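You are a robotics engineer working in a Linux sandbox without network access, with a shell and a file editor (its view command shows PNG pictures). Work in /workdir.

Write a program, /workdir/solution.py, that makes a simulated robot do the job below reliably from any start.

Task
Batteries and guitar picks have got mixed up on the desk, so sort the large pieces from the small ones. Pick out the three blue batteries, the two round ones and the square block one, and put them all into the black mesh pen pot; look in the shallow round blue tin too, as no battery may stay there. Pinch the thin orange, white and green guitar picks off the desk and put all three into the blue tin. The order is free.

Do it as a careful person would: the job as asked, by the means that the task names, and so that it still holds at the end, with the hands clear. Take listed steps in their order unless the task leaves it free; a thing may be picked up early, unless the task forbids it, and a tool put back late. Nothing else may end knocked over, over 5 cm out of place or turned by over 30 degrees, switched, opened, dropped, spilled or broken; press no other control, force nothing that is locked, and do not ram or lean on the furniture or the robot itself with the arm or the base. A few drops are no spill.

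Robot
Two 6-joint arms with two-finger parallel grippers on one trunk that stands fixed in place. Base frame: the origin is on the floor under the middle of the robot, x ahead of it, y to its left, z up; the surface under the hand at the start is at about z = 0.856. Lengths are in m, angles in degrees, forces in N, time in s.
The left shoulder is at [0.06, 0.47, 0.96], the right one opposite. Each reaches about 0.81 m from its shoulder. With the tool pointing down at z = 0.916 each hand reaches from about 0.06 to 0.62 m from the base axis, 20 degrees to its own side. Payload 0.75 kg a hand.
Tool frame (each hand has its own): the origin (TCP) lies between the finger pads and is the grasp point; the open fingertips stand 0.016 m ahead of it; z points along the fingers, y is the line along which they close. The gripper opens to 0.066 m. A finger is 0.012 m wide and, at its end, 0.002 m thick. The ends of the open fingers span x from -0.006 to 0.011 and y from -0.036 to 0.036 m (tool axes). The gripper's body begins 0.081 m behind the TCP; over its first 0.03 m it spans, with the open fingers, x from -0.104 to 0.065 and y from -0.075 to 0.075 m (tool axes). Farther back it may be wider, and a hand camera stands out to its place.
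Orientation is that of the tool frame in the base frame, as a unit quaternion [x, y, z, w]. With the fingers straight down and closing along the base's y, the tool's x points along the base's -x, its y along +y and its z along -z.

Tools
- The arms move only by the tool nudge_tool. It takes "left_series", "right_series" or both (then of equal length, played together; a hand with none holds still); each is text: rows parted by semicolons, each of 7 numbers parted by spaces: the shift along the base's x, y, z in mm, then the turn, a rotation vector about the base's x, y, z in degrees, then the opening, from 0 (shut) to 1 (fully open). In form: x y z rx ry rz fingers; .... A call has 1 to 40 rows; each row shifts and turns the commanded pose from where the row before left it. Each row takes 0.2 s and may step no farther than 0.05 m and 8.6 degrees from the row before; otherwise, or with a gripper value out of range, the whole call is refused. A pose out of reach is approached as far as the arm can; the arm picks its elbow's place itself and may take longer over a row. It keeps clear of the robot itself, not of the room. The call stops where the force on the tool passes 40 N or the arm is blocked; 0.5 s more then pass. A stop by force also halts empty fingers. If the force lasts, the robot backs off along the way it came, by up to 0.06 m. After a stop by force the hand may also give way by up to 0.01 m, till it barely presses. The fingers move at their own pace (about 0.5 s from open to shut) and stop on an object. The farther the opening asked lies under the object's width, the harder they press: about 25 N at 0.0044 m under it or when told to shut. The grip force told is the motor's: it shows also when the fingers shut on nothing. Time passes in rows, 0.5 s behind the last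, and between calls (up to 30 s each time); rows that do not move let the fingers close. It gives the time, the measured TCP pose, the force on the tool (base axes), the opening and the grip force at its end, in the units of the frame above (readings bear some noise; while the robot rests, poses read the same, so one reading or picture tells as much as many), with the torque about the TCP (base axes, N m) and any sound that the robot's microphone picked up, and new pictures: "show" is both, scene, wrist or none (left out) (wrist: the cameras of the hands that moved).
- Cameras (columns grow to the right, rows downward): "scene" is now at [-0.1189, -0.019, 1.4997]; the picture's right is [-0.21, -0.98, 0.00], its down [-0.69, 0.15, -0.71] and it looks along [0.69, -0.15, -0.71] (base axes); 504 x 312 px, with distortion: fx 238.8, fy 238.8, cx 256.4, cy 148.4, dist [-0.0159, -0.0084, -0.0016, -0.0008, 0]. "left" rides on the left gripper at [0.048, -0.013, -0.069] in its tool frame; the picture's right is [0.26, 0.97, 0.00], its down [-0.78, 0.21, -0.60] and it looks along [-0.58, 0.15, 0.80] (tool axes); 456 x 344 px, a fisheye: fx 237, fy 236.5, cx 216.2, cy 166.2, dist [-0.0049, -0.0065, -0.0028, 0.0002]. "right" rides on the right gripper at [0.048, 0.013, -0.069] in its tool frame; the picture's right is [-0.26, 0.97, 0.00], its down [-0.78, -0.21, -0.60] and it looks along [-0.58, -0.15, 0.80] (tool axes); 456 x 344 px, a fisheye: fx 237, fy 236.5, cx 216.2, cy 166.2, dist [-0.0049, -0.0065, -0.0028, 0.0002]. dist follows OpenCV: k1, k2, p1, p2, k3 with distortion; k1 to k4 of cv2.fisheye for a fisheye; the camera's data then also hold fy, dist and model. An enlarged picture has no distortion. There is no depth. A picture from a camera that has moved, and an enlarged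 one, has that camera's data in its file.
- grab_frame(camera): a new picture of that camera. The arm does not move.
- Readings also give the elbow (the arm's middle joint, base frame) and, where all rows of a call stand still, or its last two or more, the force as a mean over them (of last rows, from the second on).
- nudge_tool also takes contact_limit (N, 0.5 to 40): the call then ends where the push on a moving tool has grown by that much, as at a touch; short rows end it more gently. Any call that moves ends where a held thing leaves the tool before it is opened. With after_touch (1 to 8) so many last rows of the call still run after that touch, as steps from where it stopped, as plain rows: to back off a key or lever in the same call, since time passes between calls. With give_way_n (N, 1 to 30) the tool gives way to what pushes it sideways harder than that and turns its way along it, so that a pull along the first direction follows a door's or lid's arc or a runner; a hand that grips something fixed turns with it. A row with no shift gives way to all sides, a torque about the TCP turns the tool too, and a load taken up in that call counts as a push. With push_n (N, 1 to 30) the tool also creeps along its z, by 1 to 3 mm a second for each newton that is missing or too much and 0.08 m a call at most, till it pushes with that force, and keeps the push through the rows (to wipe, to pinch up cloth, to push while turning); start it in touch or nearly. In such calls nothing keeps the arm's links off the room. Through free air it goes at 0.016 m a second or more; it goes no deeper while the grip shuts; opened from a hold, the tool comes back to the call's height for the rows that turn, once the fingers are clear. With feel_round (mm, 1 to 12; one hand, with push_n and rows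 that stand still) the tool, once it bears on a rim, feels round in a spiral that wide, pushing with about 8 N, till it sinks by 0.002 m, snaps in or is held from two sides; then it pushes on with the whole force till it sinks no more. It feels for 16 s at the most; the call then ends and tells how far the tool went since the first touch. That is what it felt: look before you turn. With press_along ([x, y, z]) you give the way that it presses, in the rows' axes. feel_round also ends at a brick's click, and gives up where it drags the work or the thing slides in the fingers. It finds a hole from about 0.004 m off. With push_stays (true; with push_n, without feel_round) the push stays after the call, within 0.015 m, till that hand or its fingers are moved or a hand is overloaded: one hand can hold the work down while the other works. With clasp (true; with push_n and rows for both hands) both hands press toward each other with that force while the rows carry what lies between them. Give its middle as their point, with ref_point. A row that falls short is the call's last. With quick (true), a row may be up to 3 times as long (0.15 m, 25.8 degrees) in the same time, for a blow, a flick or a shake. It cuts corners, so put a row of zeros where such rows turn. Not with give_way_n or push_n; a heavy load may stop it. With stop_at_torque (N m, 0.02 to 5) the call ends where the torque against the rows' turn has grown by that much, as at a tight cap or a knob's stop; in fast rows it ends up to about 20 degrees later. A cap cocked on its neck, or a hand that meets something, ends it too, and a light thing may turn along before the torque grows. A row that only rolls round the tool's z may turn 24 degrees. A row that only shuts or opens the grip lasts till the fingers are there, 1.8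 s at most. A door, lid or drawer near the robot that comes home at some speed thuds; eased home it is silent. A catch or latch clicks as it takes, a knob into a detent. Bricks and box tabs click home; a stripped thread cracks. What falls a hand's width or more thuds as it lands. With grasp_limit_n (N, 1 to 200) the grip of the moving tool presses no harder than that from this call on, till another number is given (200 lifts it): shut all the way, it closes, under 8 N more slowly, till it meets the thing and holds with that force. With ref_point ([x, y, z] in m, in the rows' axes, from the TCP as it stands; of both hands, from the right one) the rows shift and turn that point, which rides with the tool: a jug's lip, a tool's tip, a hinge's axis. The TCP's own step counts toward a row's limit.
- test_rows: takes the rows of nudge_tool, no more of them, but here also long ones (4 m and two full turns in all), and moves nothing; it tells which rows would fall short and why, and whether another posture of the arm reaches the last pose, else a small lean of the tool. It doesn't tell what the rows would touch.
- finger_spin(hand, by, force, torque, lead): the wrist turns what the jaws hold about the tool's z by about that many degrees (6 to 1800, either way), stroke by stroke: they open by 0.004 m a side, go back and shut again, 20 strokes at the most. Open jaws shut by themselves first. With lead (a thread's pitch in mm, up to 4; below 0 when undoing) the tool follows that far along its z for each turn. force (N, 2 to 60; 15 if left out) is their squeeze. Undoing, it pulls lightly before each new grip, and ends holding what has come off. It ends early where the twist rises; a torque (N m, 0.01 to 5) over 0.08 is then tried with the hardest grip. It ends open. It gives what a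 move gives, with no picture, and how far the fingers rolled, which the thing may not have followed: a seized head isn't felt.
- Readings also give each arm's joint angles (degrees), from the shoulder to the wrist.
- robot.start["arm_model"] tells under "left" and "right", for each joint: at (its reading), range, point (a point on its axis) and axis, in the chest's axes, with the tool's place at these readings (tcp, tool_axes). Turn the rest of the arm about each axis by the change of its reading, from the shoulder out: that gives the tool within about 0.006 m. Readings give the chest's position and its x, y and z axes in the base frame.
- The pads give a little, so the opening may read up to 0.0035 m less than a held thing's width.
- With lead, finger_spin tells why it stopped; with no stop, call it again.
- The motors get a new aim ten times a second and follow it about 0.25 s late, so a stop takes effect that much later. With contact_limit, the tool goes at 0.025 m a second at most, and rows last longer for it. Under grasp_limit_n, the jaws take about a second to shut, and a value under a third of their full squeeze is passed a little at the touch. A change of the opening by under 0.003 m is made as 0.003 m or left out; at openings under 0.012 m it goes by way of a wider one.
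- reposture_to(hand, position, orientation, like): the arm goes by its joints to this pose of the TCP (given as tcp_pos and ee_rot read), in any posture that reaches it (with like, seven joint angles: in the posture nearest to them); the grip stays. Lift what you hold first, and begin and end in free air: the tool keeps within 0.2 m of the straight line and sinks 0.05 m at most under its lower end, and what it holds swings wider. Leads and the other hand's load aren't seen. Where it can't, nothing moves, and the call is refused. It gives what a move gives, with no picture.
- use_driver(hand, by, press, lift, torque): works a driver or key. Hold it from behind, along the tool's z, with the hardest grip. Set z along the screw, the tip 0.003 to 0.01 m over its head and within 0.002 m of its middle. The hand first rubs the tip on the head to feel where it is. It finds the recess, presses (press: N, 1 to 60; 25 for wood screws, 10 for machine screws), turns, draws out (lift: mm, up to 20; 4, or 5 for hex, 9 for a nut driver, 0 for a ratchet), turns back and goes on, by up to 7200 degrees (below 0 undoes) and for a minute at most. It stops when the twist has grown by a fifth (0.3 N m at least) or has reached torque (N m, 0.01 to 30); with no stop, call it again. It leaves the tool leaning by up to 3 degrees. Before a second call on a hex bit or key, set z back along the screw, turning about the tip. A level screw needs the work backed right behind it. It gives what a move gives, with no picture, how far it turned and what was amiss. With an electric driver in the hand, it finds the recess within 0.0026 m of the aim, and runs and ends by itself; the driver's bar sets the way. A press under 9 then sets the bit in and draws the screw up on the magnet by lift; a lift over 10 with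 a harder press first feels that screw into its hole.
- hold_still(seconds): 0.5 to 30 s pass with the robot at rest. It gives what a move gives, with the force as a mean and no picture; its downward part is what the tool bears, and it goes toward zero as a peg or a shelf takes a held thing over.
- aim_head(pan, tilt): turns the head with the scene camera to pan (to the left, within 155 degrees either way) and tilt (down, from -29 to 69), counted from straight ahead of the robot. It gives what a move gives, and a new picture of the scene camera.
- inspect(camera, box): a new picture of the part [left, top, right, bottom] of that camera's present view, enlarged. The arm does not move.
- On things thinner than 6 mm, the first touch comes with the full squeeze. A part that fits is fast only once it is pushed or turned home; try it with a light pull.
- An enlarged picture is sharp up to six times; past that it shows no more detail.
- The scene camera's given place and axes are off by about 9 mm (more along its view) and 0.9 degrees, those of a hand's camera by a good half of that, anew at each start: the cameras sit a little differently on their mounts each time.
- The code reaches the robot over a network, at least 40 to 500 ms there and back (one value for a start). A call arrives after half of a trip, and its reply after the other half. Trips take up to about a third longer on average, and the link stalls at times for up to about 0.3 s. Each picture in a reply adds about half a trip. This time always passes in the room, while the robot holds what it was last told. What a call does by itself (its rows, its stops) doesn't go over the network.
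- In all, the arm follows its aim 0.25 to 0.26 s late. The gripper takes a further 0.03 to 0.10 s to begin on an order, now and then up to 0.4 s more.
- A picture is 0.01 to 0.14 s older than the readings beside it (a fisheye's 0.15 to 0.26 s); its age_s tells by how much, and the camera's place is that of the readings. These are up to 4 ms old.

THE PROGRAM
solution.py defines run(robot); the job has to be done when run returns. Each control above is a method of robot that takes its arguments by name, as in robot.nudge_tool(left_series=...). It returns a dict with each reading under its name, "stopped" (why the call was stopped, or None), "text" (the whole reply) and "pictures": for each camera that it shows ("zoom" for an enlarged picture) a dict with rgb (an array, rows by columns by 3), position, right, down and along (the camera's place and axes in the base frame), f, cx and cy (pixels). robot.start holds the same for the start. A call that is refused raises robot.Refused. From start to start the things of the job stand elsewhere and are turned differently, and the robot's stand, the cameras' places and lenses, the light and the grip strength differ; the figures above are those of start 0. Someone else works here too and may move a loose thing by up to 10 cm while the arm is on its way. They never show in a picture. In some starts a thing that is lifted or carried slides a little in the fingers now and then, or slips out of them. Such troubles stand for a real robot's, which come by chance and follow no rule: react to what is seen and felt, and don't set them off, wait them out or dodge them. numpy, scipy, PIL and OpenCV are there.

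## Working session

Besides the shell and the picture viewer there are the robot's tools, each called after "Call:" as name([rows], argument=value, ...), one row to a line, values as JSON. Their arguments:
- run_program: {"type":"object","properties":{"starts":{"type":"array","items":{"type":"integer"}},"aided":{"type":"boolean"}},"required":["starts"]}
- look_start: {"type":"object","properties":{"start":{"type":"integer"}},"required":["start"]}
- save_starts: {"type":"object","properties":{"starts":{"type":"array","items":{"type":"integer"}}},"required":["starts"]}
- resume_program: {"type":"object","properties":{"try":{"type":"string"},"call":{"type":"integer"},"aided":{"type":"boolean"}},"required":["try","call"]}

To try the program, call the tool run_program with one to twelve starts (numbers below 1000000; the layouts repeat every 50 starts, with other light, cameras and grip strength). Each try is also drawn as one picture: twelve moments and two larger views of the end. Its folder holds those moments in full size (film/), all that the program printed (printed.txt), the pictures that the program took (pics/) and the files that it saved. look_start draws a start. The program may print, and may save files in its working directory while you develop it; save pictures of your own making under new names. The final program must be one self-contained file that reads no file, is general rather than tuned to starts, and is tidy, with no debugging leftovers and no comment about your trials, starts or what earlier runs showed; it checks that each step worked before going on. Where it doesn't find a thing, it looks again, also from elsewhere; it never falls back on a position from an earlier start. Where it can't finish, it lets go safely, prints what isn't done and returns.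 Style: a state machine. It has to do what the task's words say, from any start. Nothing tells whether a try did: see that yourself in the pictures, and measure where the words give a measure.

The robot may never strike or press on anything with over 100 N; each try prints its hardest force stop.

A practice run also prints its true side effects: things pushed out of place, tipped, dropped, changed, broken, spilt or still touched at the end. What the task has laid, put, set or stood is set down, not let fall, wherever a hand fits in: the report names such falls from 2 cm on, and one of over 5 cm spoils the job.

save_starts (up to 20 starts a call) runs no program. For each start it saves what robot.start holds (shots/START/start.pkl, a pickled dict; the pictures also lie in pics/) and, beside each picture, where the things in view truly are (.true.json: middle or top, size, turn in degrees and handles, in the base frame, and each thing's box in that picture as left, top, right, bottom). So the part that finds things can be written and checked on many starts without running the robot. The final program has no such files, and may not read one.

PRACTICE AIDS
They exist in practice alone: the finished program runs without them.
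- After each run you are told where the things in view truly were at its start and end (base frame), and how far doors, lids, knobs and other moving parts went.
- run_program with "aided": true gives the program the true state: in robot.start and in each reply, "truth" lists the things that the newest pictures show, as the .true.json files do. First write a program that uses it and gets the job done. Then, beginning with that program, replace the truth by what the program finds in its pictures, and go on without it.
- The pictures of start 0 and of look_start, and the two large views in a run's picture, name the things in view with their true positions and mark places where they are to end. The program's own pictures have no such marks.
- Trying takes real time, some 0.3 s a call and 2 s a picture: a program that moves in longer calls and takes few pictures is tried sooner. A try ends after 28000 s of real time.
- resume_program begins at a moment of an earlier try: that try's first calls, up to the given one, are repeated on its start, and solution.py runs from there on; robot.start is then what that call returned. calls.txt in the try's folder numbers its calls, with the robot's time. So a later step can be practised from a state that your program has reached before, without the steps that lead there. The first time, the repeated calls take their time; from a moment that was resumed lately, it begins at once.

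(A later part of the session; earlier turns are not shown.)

Call:
run_program(starts=[65,67,68,69,70,71,72,73,74,75])

```text
start 65: the program ran to its end; ended at 500 s after 178 calls; force stops 0; side effects: none; picture: runs/038_start65/film.png
truly, at the start (base frame, m): aa battery middle [0.43, 0.0, 0.867], turned -90.0 degrees; pen pot middle [0.545, 0.0, 0.905], turned -90.0 degrees; aa battery middle [0.451, -0.242, 0.863], turned -29.0 degrees; block battery middle [0.558, 0.203, 0.88], turned -10.0 degrees; guitar pick middle [0.363, 0.134, 0.857], turned -6.0 degrees; pick tin middle [0.43, 0.0, 0.867], turned -90.0 degrees; guitar pick middle [0.338, -0.117, 0.857], turned -166.0 degrees; guitar pick middle [0.484, -0.106, 0.857], turned 31.0 degrees; patch cable plug middle [0.613, -0.07, 0.862], turned 180.0 degrees; left click button middle [0.621, 0.097, 0.876], slid to -0.0 (shut 0.0, open 0.001); right click button middle [0.626, 0.061, 0.876], slid to -0.0 (shut 0.0, open 0.001); patch cable plug middle [0.613, -0.025, 0.862], turned -180.0 degrees
truly, at the end (base frame, m): aa battery middle [0.562, -0.005, 0.867], turned -105.0 degrees; pen pot middle [0.544, 0.001, 0.905], turned -90.0 degrees; aa battery middle [0.528, 0.011, 0.867], turned 55.0 degrees; block battery middle [0.534, -0.005, 0.883], turned -35.0 degrees; guitar pick middle [0.432, -0.005, 0.862], turned -168.0 degrees; pick tin middle [0.437, 0.003, 0.867], turned -90.0 degrees; guitar pick middle [0.435, 0.005, 0.861], turned -18.0 degrees; guitar pick middle [0.449, 0.006, 0.862], turned -4.0 degrees; right Alt key middle [0.589, 0.49, 0.873], slid to -0.0 (shut 0.0, open 0.003); Sys key middle [0.589, 0.466, 0.873], slid to -0.0 (shut 0.0, open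 0.003); Menu key middle [0.59, 0.443, 0.873], slid to -0.0 (shut 0.0, open 0.003); Space key middle [0.587, 0.56, 0.873], slid to -0.0 (shut 0.0, open 0.003); right Ctrl key middle [0.591, 0.419, 0.873], slid to -0.0 (shut 0.0, open 0.003); right Shift key middle [0.609, 0.434, 0.873], slid to -0.0 (shut 0.0, open 0.003); Alt key middle [0.585, 0.631, 0.873], slid to -0.0 (shut 0.0, open 0.003); Enter key middle [0.628, 0.429, 0.873], slid to -0.0 (shut 0.0, open 0.003)
truly, parts that move: left click button slides from 0 (shut) to 1 (open) mm: -0 at the start, -0 to -0 on the way, -0 at the end; right click button slides from 0 (shut) to 1 (open) mm: -0 at the start, -0 to -0 on the way, -0 at the end; right Alt key slides from 0 (shut) to 3 (open) mm: -0 at the start, -0 to -0 on the way, -0 at the end; Sys key slides from 0 (shut) to 3 (open) mm: -0 at the start, -0 to -0 on the way, -0 at the end; Menu key slides from 0 (shut) to 3 (open) mm: -0 at the start, -0 to -0 on the way, -0 at the end; right Ctrl key slides from 0 (shut) to 3 (open) mm: -0 at the start, -0 to -0 on the way, -0 at the end; Space key slides from 0 (shut) to 3 (open) mm: -0 at the start, -0 to -0 on the way, -0 at the end; right Shift key slides from 0 (shut) to 3 (open) mm: -0 at the start, -0 to -0 on the way, -0 at the end
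The batteries are in the pen pot and the picks are in the tin.

start 67: the program ran to its end; ended at 506 s after 180 calls; force stops 0; side effects: none; picture: runs/038_start67/film.png
truly, at the start (base frame, m): aa battery middle [0.43, 0.0, 0.867], turned -90.0 degrees; pen pot middle [0.545, 0.0, 0.905], turned -90.0 degrees; aa battery middle [0.556, -0.135, 0.863], turned -24.0 degrees; block battery middle [0.513, 0.254, 0.88], turned 145.0 degrees; guitar pick middle [0.416, 0.093, 0.857], turned 124.0 degrees; pick tin middle [0.43, 0.0, 0.867], turned -90.0 degrees; guitar pick middle [0.488, -0.222, 0.857], turned -98.0 degrees; guitar pick middle [0.419, -0.074, 0.857], turned -20.0 degrees; left click button middle [0.621, 0.097, 0.876], slid to -0.0 (shut 0.0, open 0.001); right click button middle [0.626, 0.061, 0.876], slid to -0.0 (shut 0.0, open 0.001)
truly, at the end (base frame, m): aa battery middle [0.532, -0.012, 0.867], turned -46.0 degrees; pen pot middle [0.546, 0.0, 0.905], turned -90.0 degrees; aa battery middle [0.55, 0.013, 0.867], turned -6.0 degrees; block battery middle [0.562, -0.011, 0.884], turned 122.0 degrees; guitar pick middle [0.441, -0.011, 0.861], turned -161.0 degrees; pick tin middle [0.43, 0.0, 0.867], turned -90.0 degrees; guitar pick middle [0.415, -0.003, 0.861], turned -28.0 degrees; guitar pick middle [0.433, 0.008, 0.861], turned -22.0 degrees; right Alt key middle [0.589, 0.49, 0.873], slid to -0.0 (shut 0.0, open 0.003); Sys key middle [0.589, 0.466, 0.873], slid to -0.0 (shut 0.0, open 0.003); Space key middle [0.587, 0.56, 0.873], slid to -0.0 (shut 0.0, open 0.003); right Shift key middle [0.609, 0.434, 0.873], slid to -0.0 (shut 0.0, open 0.003); Enter key middle [0.628, 0.429, 0.873],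 slid to -0.0 (shut 0.0, open 0.003); Alt key middle [0.585, 0.631, 0.873], slid to -0.0 (shut 0.0, open 0.003); number pad 0 key middle [0.593, 0.321, 0.873], slid to -0.0 (shut 0.0, open 0.003); computer keyboard middle [0.633, 0.478, 0.863], turned -88.0 degrees
truly, parts that move: left click button slides from 0 (shut) to 1 (open) mm: -0 at the start, -0 to -0 on the way, -0 at the end; right click button slides from 0 (shut) to 1 (open) mm: -0 at the start, -0 to -0 on the way, -0 at the end; Sys key slides from 0 (shut) to 3 (open) mm: -0 at the start, -0 to -0 on the way, -0 at the end; right Alt key slides from 0 (shut) to 3 (open) mm: -0 at the start, -0 to -0 on the way, -0 at the end; right Ctrl key slides from 0 (shut) to 3 (open) mm: -0 at the start, -0 to -0 on the way, -0 at the end; Space key slides from 0 (shut) to 3 (open) mm: -0 at the start, -0 to -0 on the way, -0 at the end; right Shift key slides from 0 (shut) to 3 (open) mm: -0 at the start, -0 to -0 on the way, -0 at the end; Right key slides from 0 (shut) to 3 (open) mm: -0 at the start, -0 to -0 on the way, -0 at the end
The batteries are in the pen pot and the picks are in the tin.

start 68: the program ran to its end; ended at 562 s after 172 calls; force stops 0; side effects: none; picture: runs/038_start68/film.png
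truly, at the start (base frame, m): aa battery middle [0.43, 0.0, 0.867], turned -90.0 degrees; pen pot middle [0.545, 0.0, 0.905], turned -90.0 degrees; aa battery middle [0.428, -0.141, 0.863], turned -84.0 degrees; block battery middle [0.479, 0.147, 0.88], turned -104.0 degrees; guitar pick middle [0.395, 0.105, 0.857], turned 126.0 degrees; pick tin middle [0.43, 0.0, 0.867], turned -90.0 degrees; guitar pick middle [0.424, -0.236, 0.857], turned -63.0 degrees; guitar pick middle [0.543, -0.246, 0.857], turned 59.0 degrees; left click button middle [0.621, 0.097, 0.876], slid to -0.0 (shut 0.0, open 0.001); right click button middle [0.626, 0.061, 0.876], slid to -0.0 (shut 0.0, open 0.001)
truly, at the end (base frame, m): aa battery middle [0.535, -0.011, 0.867], turned -56.0 degrees; pen pot middle [0.546, 0.0, 0.905], turned -90.0 degrees; aa battery middle [0.556, 0.001, 0.867], turned -64.0 degrees; block battery middle [0.552, -0.008, 0.887], turned -172.0 degrees; guitar pick middle [0.435, -0.007, 0.861], turned -170.0 degrees; pick tin middle [0.432, -0.001, 0.867], turned -90.0 degrees; guitar pick middle [0.427, 0.005, 0.862], turned -14.0 degrees; guitar pick middle [0.443, 0.003, 0.862], turned -22.0 degrees; right Alt key middle [0.589, 0.49, 0.873], slid to -0.0 (shut 0.0, open 0.003); Sys key middle [0.589, 0.466, 0.873], slid to -0.0 (shut 0.0, open 0.003); Menu key middle [0.59, 0.443, 0.873], slid to -0.0 (shut 0.0, open 0.003); Space key middle [0.587, 0.56, 0.873], slid to -0.0 (shut 0.0, open 0.003); right Shift key middle [0.609, 0.434, 0.873], slid to -0.0 (shut 0.0, open 0.003); Enter key middle [0.628, 0.429, 0.873], slid to -0.0 (shut 0.0, open 0.003); Alt key middle [0.585, 0.631, 0.873], slid to -0.0 (shut 0.0, open 0.003); number pad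 0 key middle [0.593, 0.321, 0.873], slid to -0.0 (shut 0.0, open 0.003)
truly, parts that move: left click button slides from 0 (shut) to 1 (open) mm: -0 at the start, -0 to -0 on the way, -0 at the end; right click button slides from 0 (shut) to 1 (open) mm: -0 at the start, -0 to -0 on the way, -0 at the end; right Alt key slides from 0 (shut) to 3 (open) mm: -0 at the start, -0 to -0 on the way, -0 at the end; Sys key slides from 0 (shut) to 3 (open) mm: -0 at the start, -0 to -0 on the way, -0 at the end; Menu key slides from 0 (shut) to 3 (open) mm: -0 at the start, -0 to -0 on the way, -0 at the end; right Ctrl key slides from 0 (shut) to 3 (open) mm: -0 at the start, -0 to -0 on the way, -0 at the end; Space key slides from 0 (shut) to 3 (open) mm: -0 at the start, -0 to -0 on the way, -0 at the end; right Shift key slides from 0 (shut) to 3 (open) mm: -0 at the start, -0 to -0 on the way, -0 at the end
The batteries are in the pen pot and the picks are in the tin.

start 69: the program ran to its end; ended at 531 s after 190 calls; force stops 0; side effects: none; picture: runs/038_start69/film.png
truly, at the start (base frame, m): aa battery middle [0.43, 0.0, 0.867], turned -90.0 degrees; pen pot middle [0.545, 0.0, 0.905], turned -90.0 degrees; aa battery middle [0.443, -0.079, 0.863], turned 173.0 degrees; block battery middle [0.477, 0.097, 0.88], turned 111.0 degrees; guitar pick middle [0.4, 0.099, 0.857], turned 153.0 degrees; pick tin middle [0.43, 0.0, 0.867], turned -90.0 degrees; guitar pick middle [0.529, -0.154, 0.857], turned 134.0 degrees; guitar pick middle [0.525, -0.212, 0.857], turned -30.0 degrees; left click button middle [0.621, 0.097, 0.876], slid to -0.0 (shut 0.0, open 0.001); right click button middle [0.626, 0.061, 0.876], slid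 to -0.0 (shut 0.0, open 0.001); patch cable plug middle [0.613, -0.025, 0.862], turned -180.0 degrees
truly, at the end (base frame, m): aa battery middle [0.528, -0.008, 0.867], turned -66.0 degrees; pen pot middle [0.545, 0.0, 0.905], turned -90.0 degrees; aa battery middle [0.564, 0.006, 0.867], turned 106.0 degrees; block battery middle [0.536, -0.002, 0.88], turned 108.0 degrees; guitar pick middle [0.43, -0.004, 0.861], turned -161.0 degrees; pick tin middle [0.43, 0.0, 0.867], turned -90.0 degrees; guitar pick middle [0.444, 0.0, 0.862], turned -18.0 degrees; guitar pick middle [0.423, 0.006, 0.862], turned -14.0 degrees; Space key middle [0.587, 0.56, 0.873], slid to -0.0 (shut 0.0, open 0.003); right Shift key middle [0.609, 0.434, 0.873], slid to -0.0 (shut 0.0, open 0.003); Enter key middle [0.628, 0.429, 0.873], slid to -0.0 (shut 0.0, open 0.003); number pad 0 key middle [0.593, 0.321, 0.873], slid to -0.0 (shut 0.0, open 0.003); computer keyboard middle [0.633, 0.478, 0.863], turned -88.0 degrees; number pad dot key middle [0.594, 0.293, 0.873], slid to -0.0 (shut 0.0, open 0.003); number pad 2 key middle [0.612, 0.312, 0.873], slid to -0.0 (shut 0.0, open 0.003); number pad 4 key middle [0.63, 0.331, 0.873], slid to -0.0 (shut 0.0, open 0.003)
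truly, parts that move: left click button slides from 0 (shut) to 1 (open) mm: -0 at the start, -0 to -0 on the way, -0 at the end; right click button slides from 0 (shut) to 1 (open) mm: -0 at the start, -0 to -0 on the way, -0 at the end; right Shift key slides from 0 (shut) to 3 (open) mm: -0 at the start, -0 to -0 on the way, -0 at the end; Enter key slides from 0 (shut) to 3 (open) mm: -0 at the start, -0 to -0 on the way, -0 at the end; number pad dot key slides from 0 (shut) to 3 (open) mm: -0 at the start, -0 to -0 on the way, -0 at the end; number pad comma key slides from 0 (shut) to 3 (open) mm: -0 at the start, -0 to -0 on the way, -0 at the end; Ctrl key slides from 0 (shut) to 3 (open) mm: -0 at the start, -0 to -0 on the way, -0 at the end; talk button slides from 0 (shut) to 2 (open) mm: -0 at the start, -0 to -0 on the way, -0 at the end
The batteries are in the pen pot and the picks are in the tin.

start 70: the program ran to its end; ended at 591 s after 187 calls; force stops 0; side effects: none; picture: runs/038_start70/film.png
truly, at the start (base frame, m): aa battery middle [0.43, 0.0, 0.867], turned -90.0 degrees; pen pot middle [0.545, 0.0, 0.905], turned -90.0 degrees; aa battery middle [0.436, -0.152, 0.863], turned 83.0 degrees; block battery middle [0.377, 0.134, 0.88], turned 137.0 degrees; guitar pick middle [0.417, 0.188, 0.857], turned -127.0 degrees; pick tin middle [0.43, 0.0, 0.867], turned -90.0 degrees; guitar pick middle [0.378, -0.142, 0.857], turned 61.0 degrees; guitar pick middle [0.601, -0.125, 0.857], turned 154.0 degrees; desk down button middle [0.296, -0.135, 0.819], slid to -0.0 (shut 0.0, open 0.002); left click button middle [0.621, 0.097, 0.876], slid to -0.0 (shut 0.0, open 0.001); right click button middle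 [0.626, 0.061, 0.876], slid to -0.0 (shut 0.0, open 0.001)
truly, at the end (base frame, m): aa battery middle [0.539, 0.002, 0.867], turned -46.0 degrees; pen pot middle [0.546, 0.0, 0.905], turned -90.0 degrees; aa battery middle [0.533, -0.014, 0.867], turned 136.0 degrees; block battery middle [0.564, 0.0, 0.897], turned 135.0 degrees; guitar pick middle [0.418, 0.002, 0.861], turned -159.0 degrees; pick tin middle [0.432, 0.003, 0.867], turned -90.0 degrees; guitar pick middle [0.444, 0.009, 0.861], turned -20.0 degrees; guitar pick middle [0.436, -0.014, 0.861], turned -28.0 degrees; right Ctrl key middle [0.591, 0.419, 0.873], slid to -0.0 (shut 0.0, open 0.003); Space key middle [0.587, 0.56, 0.873], slid to -0.0 (shut 0.0, open 0.003); Left key middle [0.591, 0.392, 0.873], slid to -0.0 (shut 0.0, open 0.003); right Shift key middle [0.609, 0.434, 0.873], slid to -0.0 (shut 0.0, open 0.003); Down key middle [0.592, 0.373, 0.873], slid to -0.0 (shut 0.0, open 0.003); Right key middle [0.592, 0.355, 0.873], slid to -0.0 (shut 0.0, open 0.003); Alt key middle [0.585, 0.63, 0.873], slid to -0.0 (shut 0.0, open 0.003); Up key middle [0.611, 0.374, 0.873], slid to -0.0 (shut 0.0, open 0.003)
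truly, parts that move: desk down button slides from 0 (shut) to 2 (open) mm: -0 at the start, -0 to -0 on the way, -0 at the end; left click button slides from 0 (shut) to 1 (open) mm: -0 at the start, -0 to -0 on the way, -0 at the end; right click button slides from 0 (shut) to 1 (open) mm: -0 at the start, -0 to -0 on the way, -0 at the end; right Ctrl key slides from 0 (shut) to 3 (open) mm: -0 at the start, -0 to -0 on the way, -0 at the end; Space key slides from 0 (shut) to 3 (open) mm: -0 at the start, -0 to -0 on the way, -0 at the end; right Shift key slides from 0 (shut) to 3 (open) mm: -0 at the start, -0 to -0 on the way, -0 at the end; Right key slides from 0 (shut) to 3 (open) mm: -0 at the start, -0 to -0 on the way, -0 at the end; Enter key slides from 0 (shut) to 3 (open) mm: -0 at the start, -0 to -0 on the way, -0 at the end
The batteries are in the pen pot and the picks are in the tin.

start 71: the program ran to its end; ended at 575 s after 186 calls; force stops 0; side effects: none; picture: runs/038_start71/film.png
truly, at the start (base frame, m): aa battery middle [0.43, 0.0, 0.867], turned -90.0 degrees; pen pot middle [0.545, 0.0, 0.905], turned -90.0 degrees; aa battery middle [0.435, -0.143, 0.863], turned -107.0 degrees; block battery middle [0.423, 0.199, 0.88], turned -117.0 degrees; guitar pick middle [0.506, 0.189, 0.857], turned 48.0 degrees; pick tin middle [0.43, 0.0, 0.867], turned -90.0 degrees; guitar pick middle [0.321, -0.062, 0.857], turned -31.0 degrees; guitar pick middle [0.618, -0.173, 0.857], turned 81.0 degrees; desk up button middle [0.296, -0.118, 0.819], slid to -0.0 (shut 0.0, open 0.002); patch cable plug middle [0.613, -0.07, 0.862], turned 180.0 degrees; patch cable plug middle [0.613, -0.025, 0.862], turned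 -180.0 degrees; left click button middle [0.621, 0.097, 0.876], slid to -0.0 (shut 0.0, open 0.001); right click button middle [0.626, 0.061, 0.876], slid to -0.0 (shut 0.0, open 0.001)
truly, at the end (base frame, m): aa battery middle [0.547, 0.013, 0.867], turned -31.0 degrees; pen pot middle [0.545, -0.001, 0.905], turned -90.0 degrees; aa battery middle [0.538, 0.001, 0.867], turned 149.0 degrees; block battery middle [0.556, -0.01, 0.898], turned -132.0 degrees; guitar pick middle [0.424, -0.005, 0.862], turned -168.0 degrees; pick tin middle [0.43, 0.0, 0.867], turned -90.0 degrees; guitar pick middle [0.433, 0.005, 0.861], turned -18.0 degrees; guitar pick middle [0.438, 0.0, 0.863], turned -17.0 degrees; Space key middle [0.587, 0.56, 0.873], slid to -0.0 (shut 0.0, open 0.003); right Shift key middle [0.609, 0.434, 0.873], slid to -0.0 (shut 0.0, open 0.003); Enter key middle [0.628, 0.429, 0.873], slid to -0.0 (shut 0.0, open 0.003); computer keyboard middle [0.633, 0.478, 0.863], turned -88.0 degrees; Back key middle [0.666, 0.428, 0.873], slid to -0.0 (shut 0.0, open 0.003); Shift key middle [0.603, 0.669, 0.873], slid to -0.0 (shut 0.0, open 0.003); upper equaliser mid knob middle [0.795, 0.483, 1.094], turned to 0.0 degrees (shut -135.0, open 135.0); upper equaliser high knob middle [0.795, 0.443, 1.094], turned to 0.0 degrees (shut -135.0, open 135.0)
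truly, parts that move: desk up button slides from 0 (shut) to 2 (open) mm: -0 at the start, -0 to -0 on the way, -0 at the end; left click button slides from 0 (shut) to 1 (open) mm: -0 at the start, -0 to -0 on the way, -0 at the end; right click button slides from 0 (shut) to 1 (open) mm: -0 at the start, -0 to -0 on the way, -0 at the end; Space key slides from 0 (shut) to 3 (open) mm: -0 at the start, -0 to -0 on the way, -0 at the end; right Shift key slides from 0 (shut) to 3 (open) mm: -0 at the start, -0 to -0 on the way, -0 at the end; Enter key slides from 0 (shut) to 3 (open) mm: -0 at the start, -0 to -0 on the way, -0 at the end; number pad 0 key slides from 0 (shut) to 3 (open) mm: -0 at the start, -0 to -0 on the way, -0 at the end; Back key slides from 0 (shut) to 3 (open) mm: -0 at the start, -0 to -0 on the way, -0 at the end
The batteries are in the pen pot and the picks are in the tin.

start 72: the program ran to its end; ended at 590 s after 195 calls; force stops 0; side effects: none; picture: runs/038_start72/film.png
truly, at the start (base frame, m): aa battery middle [0.43, 0.0, 0.867], turned -90.0 degrees; pen pot middle [0.545, 0.0, 0.905], turned -90.0 degrees; aa battery middle [0.438, -0.199, 0.863], turned 151.0 degrees; block battery middle [0.482, 0.104, 0.88], turned -172.0 degrees; guitar pick middle [0.378, 0.149, 0.857], turned 122.0 degrees; pick tin middle [0.43, 0.0, 0.867], turned -90.0 degrees; guitar pick middle [0.335, -0.098, 0.857], turned 28.0 degrees; guitar pick middle [0.477, -0.118, 0.857], turned 18.0 degrees; left click button middle [0.621, 0.097, 0.876], slid to -0.0 (shut 0.0, open 0.001); patch cable plug middle [0.613, -0.07, 0.862], turned 180.0 degrees; right click button middle [0.626, 0.061, 0.876], slid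 to -0.0 (shut 0.0, open 0.001); patch cable plug middle [0.613, -0.025, 0.862], turned 180.0 degrees
truly, at the end (base frame, m): aa battery middle [0.563, 0.005, 0.867], turned -74.0 degrees; pen pot middle [0.544, -0.001, 0.905], turned -90.0 degrees; aa battery middle [0.527, 0.006, 0.867], turned -113.0 degrees; block battery middle [0.538, -0.01, 0.881], turned 109.0 degrees; guitar pick middle [0.423, 0.006, 0.862], turned -13.0 degrees; pick tin middle [0.43, 0.0, 0.867], turned -90.0 degrees; guitar pick middle [0.434, -0.005, 0.861], turned -156.0 degrees; guitar pick middle [0.44, 0.004, 0.862], turned -24.0 degrees; Space key middle [0.587, 0.56, 0.873], slid to -0.0 (shut 0.0, open 0.003); right Shift key middle [0.609, 0.434, 0.873], slid to -0.0 (shut 0.0, open 0.003); Enter key middle [0.628, 0.429, 0.873], slid to -0.0 (shut 0.0, open 0.003); computer keyboard middle [0.633, 0.478, 0.863], turned -89.0 degrees; number pad 0 key middle [0.593, 0.321, 0.873], slid to -0.0 (shut 0.0, open 0.003); Shift key middle [0.603, 0.669, 0.873], slid to -0.0 (shut 0.0, open 0.003); main volume knob middle [0.479, 0.843, 0.912], turned to -68.0 degrees (shut -135.0, open 135.0); upper equaliser low knob middle [0.795, 0.523, 1.094], turned to 0.0 degrees (shut -135.0, open 135.0)
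truly, parts that move: left click button slides from 0 (shut) to 1 (open) mm: -0 at the start, -0 to -0 on the way, -0 at the end; right click button slides from 0 (shut) to 1 (open) mm: -0 at the start, -0 to -0 on the way, -0 at the end; Space key slides from 0 (shut) to 3 (open) mm: -0 at the start, -0 to -0 on the way, -0 at the end; right Shift key slides from 0 (shut) to 3 (open) mm: -0 at the start, -0 to -0 on the way, -0 at the end; Enter key slides from 0 (shut) to 3 (open) mm: -0 at the start, -0 to -0 on the way, -0 at the end; number pad 0 key slides from 0 (shut) to 3 (open) mm: -0 at the start, -0 to -0 on the way, -0 at the end; number pad dot key slides from 0 (shut) to 3 (open) mm: -0 at the start, -0 to -0 on the way, -0 at the end; number pad comma key slides from 0 (shut) to 3 (open) mm: -0 at the start, -0 to -0 on the way, -0 at the end
The batteries are in the pen pot and the picks are in the tin.

start 73: the program ran to its end; ended at 551 s after 177 calls; force stops 0; side effects: none; picture: runs/038_start73/film.png
truly, at the start (base frame, m): aa battery middle [0.43, 0.0, 0.867], turned -90.0 degrees; pen pot middle [0.545, 0.0, 0.905], turned -90.0 degrees; aa battery middle [0.484, -0.21, 0.863], turned 66.0 degrees; block battery middle [0.434, 0.224, 0.88], turned -60.0 degrees; guitar pick middle [0.424, 0.155, 0.857], turned 76.0 degrees; pick tin middle [0.43, 0.0, 0.867], turned -90.0 degrees; guitar pick middle [0.384, -0.227, 0.857], turned -165.0 degrees; guitar pick middle [0.518, -0.092, 0.857], turned -161.0 degrees; left click button middle [0.621, 0.097, 0.876], slid to -0.0 (shut 0.0, open 0.001); right click button middle [0.626, 0.061, 0.876], slid to -0.0 (shut 0.0, open 0.001); number pad comma key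 middle [0.594, 0.274, 0.873], slid to -0.0 (shut 0.0, open 0.003)
truly, at the end (base frame, m): aa battery middle [0.534, -0.016, 0.867], turned -36.0 degrees; pen pot middle [0.545, -0.001, 0.905], turned -90.0 degrees; aa battery middle [0.56, 0.012, 0.867], turned 132.0 degrees; block battery middle [0.55, 0.009, 0.88], turned -39.0 degrees; guitar pick middle [0.432, -0.013, 0.861], turned -17.0 degrees; pick tin middle [0.436, 0.002, 0.867], turned -90.0 degrees; guitar pick middle [0.436, 0.009, 0.861], turned -19.0 degrees; guitar pick middle [0.449, -0.003, 0.862], turned -6.0 degrees; Space key middle [0.587, 0.56, 0.873], slid to -0.0 (shut 0.0, open 0.003); right Shift key middle [0.609, 0.434, 0.873], slid to -0.0 (shut 0.0, open 0.003); number pad 0 key middle [0.593, 0.321, 0.873], slid to -0.0 (shut 0.0, open 0.003); Enter key middle [0.628, 0.429, 0.873], slid to -0.0 (shut 0.0, open 0.003); computer keyboard middle [0.633, 0.478, 0.863], turned -89.0 degrees; Back key middle [0.666, 0.428, 0.873], slid to -0.0 (shut 0.0, open 0.003); Shift key middle [0.603, 0.669, 0.873], slid to -0.0 (shut 0.0, open 0.003); Caps key middle [0.622, 0.674, 0.873], slid to -0.0 (shut 0.0, open 0.003)
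truly, parts that move: left click button slides from 0 (shut) to 1 (open) mm: -0 at the start, -0 to -0 on the way, -0 at the end; right click button slides from 0 (shut) to 1 (open) mm: -0 at the start, -0 to -0 on the way, -0 at the end; number pad comma key slides from 0 (shut) to 3 (open) mm: -0 at the start, -0 to -0 on the way, -0 at the end; Space key slides from 0 (shut) to 3 (open) mm: -0 at the start, -0 to -0 on the way, -0 at the end; Down key slides from 0 (shut) to 3 (open) mm: -0 at the start, -0 to -0 on the way, -0 at the end; right Shift key slides from 0 (shut) to 3 (open) mm: -0 at the start, -0 to -0 on the way, -0 at the end; Enter key slides from 0 (shut) to 3 (open) mm: -0 at the start, -0 to -0 on the way, -0 at the end; number pad 0 key slides from 0 (shut) to 3 (open) mm: -0 at the start, -0 to -0 on the way, -0 at the end
The batteries are in the pen pot and the picks are in the tin.

start 74: the program ran to its end; ended at 538 s after 181 calls; force stops 0; side effects: none; picture: runs/038_start74/film.png
truly, at the start (base frame, m): aa battery middle [0.43, -0.05, 0.867], turned -90.0 degrees; pen pot middle [0.545, -0.05, 0.905], turned -90.0 degrees; aa battery middle [0.443, -0.197, 0.863], turned 3.0 degrees; block battery middle [0.456, 0.039, 0.88], turned -135.0 degrees; guitar pick middle [0.409, 0.142, 0.857], turned 132.0 degrees; pick tin middle [0.43, -0.05, 0.867], turned -90.0 degrees; guitar pick middle [0.412, -0.305, 0.857], turned 99.0 degrees; guitar pick middle [0.381, -0.191, 0.857], turned -115.0 degrees; left click button middle [0.621, 0.047, 0.876], slid to -0.0 (shut 0.0, open 0.001); right click button middle [0.626, 0.011, 0.876], slid to -0.0 (shut 0.0, open 0.001); number pad comma key middle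 [0.594, 0.224, 0.873], slid to -0.0 (shut 0.0, open 0.003); number pad dot key middle [0.594, 0.243, 0.873], slid to -0.0 (shut 0.0, open 0.003); patch cable plug middle [0.613, -0.12, 0.862], turned 180.0 degrees
truly, at the end (base frame, m): aa battery middle [0.564, -0.057, 0.867], turned -120.0 degrees; pen pot middle [0.548, -0.048, 0.905], turned -90.0 degrees; aa battery middle [0.534, -0.037, 0.867], turned 51.0 degrees; block battery middle [0.545, -0.059, 0.883], turned -149.0 degrees; guitar pick middle [0.429, -0.061, 0.861], turned -32.0 degrees; pick tin middle [0.43, -0.05, 0.867], turned -90.0 degrees; guitar pick middle [0.446, -0.048, 0.862], turned -30.0 degrees; guitar pick middle [0.43, -0.043, 0.861], turned -24.0 degrees; Space key middle [0.587, 0.51, 0.873], slid to -0.0 (shut 0.0, open 0.003); right Shift key middle [0.609, 0.384, 0.873], slid to -0.0 (shut 0.0, open 0.003); Enter key middle [0.628, 0.379, 0.873], slid to -0.0 (shut 0.0, open 0.003); computer keyboard middle [0.633, 0.428, 0.863], turned -88.0 degrees; Shift key middle [0.603, 0.619, 0.873], slid to -0.0 (shut 0.0, open 0.003); number pad 0 key middle [0.593, 0.271, 0.873], slid to -0.0 (shut 0.0, open 0.003); Back key middle [0.666, 0.378, 0.873], slid to -0.0 (shut 0.0, open 0.003); main volume knob middle [0.478, 0.793, 0.912], turned to -68.0 degrees (shut -135.0, open 135.0)
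truly, parts that move: left click button slides from 0 (shut) to 1 (open) mm: -0 at the start, -0 to -0 on the way, -0 at the end; right click button slides from 0 (shut) to 1 (open) mm: -0 at the start, -0 to -0 on the way, -0 at the end; number pad comma key slides from 0 (shut) to 3 (open) mm: -0 at the start, -0 to -0 on the way, -0 at the end; number pad dot key slides from 0 (shut) to 3 (open) mm: -0 at the start, -0 to -0 on the way, -0 at the end; Space key slides from 0 (shut) to 3 (open) mm: -0 at the start, -0 to -0 on the way, -0 at the end; talk button slides from 0 (shut) to 2 (open) mm: -0 at the start, -0 to -0 on the way, -0 at the end; right Shift key slides from 0 (shut) to 3 (open) mm: -0 at the start, -0 to -0 on the way, -0 at the end; Down key slides from 0 (shut) to 3 (open) mm: -0 at the start, -0 to -0 on the way, -0 at the end
The batteries are in the pen pot and the picks are in the tin.

start 75: the program ran to its end; ended at 529 s after 189 calls; force stops 0; side effects: none; picture: runs/038_start75/film.png
truly, at the start (base frame, m): aa battery middle [0.43, 0.0, 0.867], turned -90.0 degrees; pen pot middle [0.545, 0.0, 0.905], turned -90.0 degrees; aa battery middle [0.317, -0.177, 0.863], turned -71.0 degrees; block battery middle [0.416, 0.148, 0.88], turned -162.0 degrees; guitar pick middle [0.467, 0.102, 0.857], turned -84.0 degrees; pick tin middle [0.43, 0.0, 0.867], turned -90.0 degrees; guitar pick middle [0.506, -0.157, 0.857], turned 156.0 degrees; guitar pick middle [0.377, -0.118, 0.857], turned 24.0 degrees; patch cable plug middle [0.613, -0.07, 0.862], turned 180.0 degrees; left click button middle [0.621, 0.097, 0.876], slid to -0.0 (shut 0.0, open 0.001); right click button middle [0.626, 0.061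, 0.876], slid to -0.0 (shut 0.0, open 0.001); patch cable plug middle [0.613, -0.025, 0.862], turned 180.0 degrees
truly, at the end (base frame, m): aa battery middle [0.55, 0.016, 0.867], turned -16.0 degrees; pen pot middle [0.545, 0.0, 0.905], turned -90.0 degrees; aa battery middle [0.546, -0.019, 0.867], turned -177.0 degrees; block battery middle [0.548, 0.012, 0.884], turned 154.0 degrees; guitar pick middle [0.429, 0.015, 0.861], turned -161.0 degrees; pick tin middle [0.43, -0.001, 0.867], turned -90.0 degrees; guitar pick middle [0.41, -0.009, 0.861], turned -38.0 degrees; guitar pick middle [0.436, -0.008, 0.861], turned -159.0 degrees; Sys key middle [0.589, 0.466, 0.873], slid to -0.0 (shut 0.0, open 0.003); right Alt key middle [0.589, 0.489, 0.873], slid to -0.0 (shut 0.0, open 0.003); Menu key middle [0.59, 0.442, 0.873], slid to -0.0 (shut 0.0, open 0.003); right Ctrl key middle [0.591, 0.419, 0.873], slid to -0.0 (shut 0.0, open 0.003); Space key middle [0.587, 0.56, 0.873], slid to -0.0 (shut 0.0, open 0.003); Left key middle [0.591, 0.392, 0.873], slid to -0.0 (shut 0.0, open 0.003); slash key middle [0.608, 0.469, 0.873], slid to -0.0 (shut 0.0, open 0.003); right Shift key middle [0.609, 0.434, 0.873], slid to -0.0 (shut 0.0, open 0.003)
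truly, parts that move: left click button slides from 0 (shut) to 1 (open) mm: -0 at the start, -0 to -0 on the way, -0 at the end; right click button slides from 0 (shut) to 1 (open) mm: -0 at the start, -0 to -0 on the way, -0 at the end; Sys key slides from 0 (shut) to 3 (open) mm: -0 at the start, -0 to -0 on the way, -0 at the end; right Alt key slides from 0 (shut) to 3 (open) mm: -0 at the start, -0 to -0 on the way, -0 at the end; Menu key slides from 0 (shut) to 3 (open) mm: -0 at the start, -0 to -0 on the way, -0 at the end; right Ctrl key slides from 0 (shut) to 3 (open) mm: -0 at the start, -0 to -0 on the way, -0 at the end; Left key slides from 0 (shut) to 3 (open) mm: -0 at the start, -0 to -0 on the way, -0 at the end; Space key slides from 0 (shut) to 3 (open) mm: -0 at the start, -0 to -0 on the way, -0 at the end
The batteries are in the pen pot and the picks are in the tin.
```

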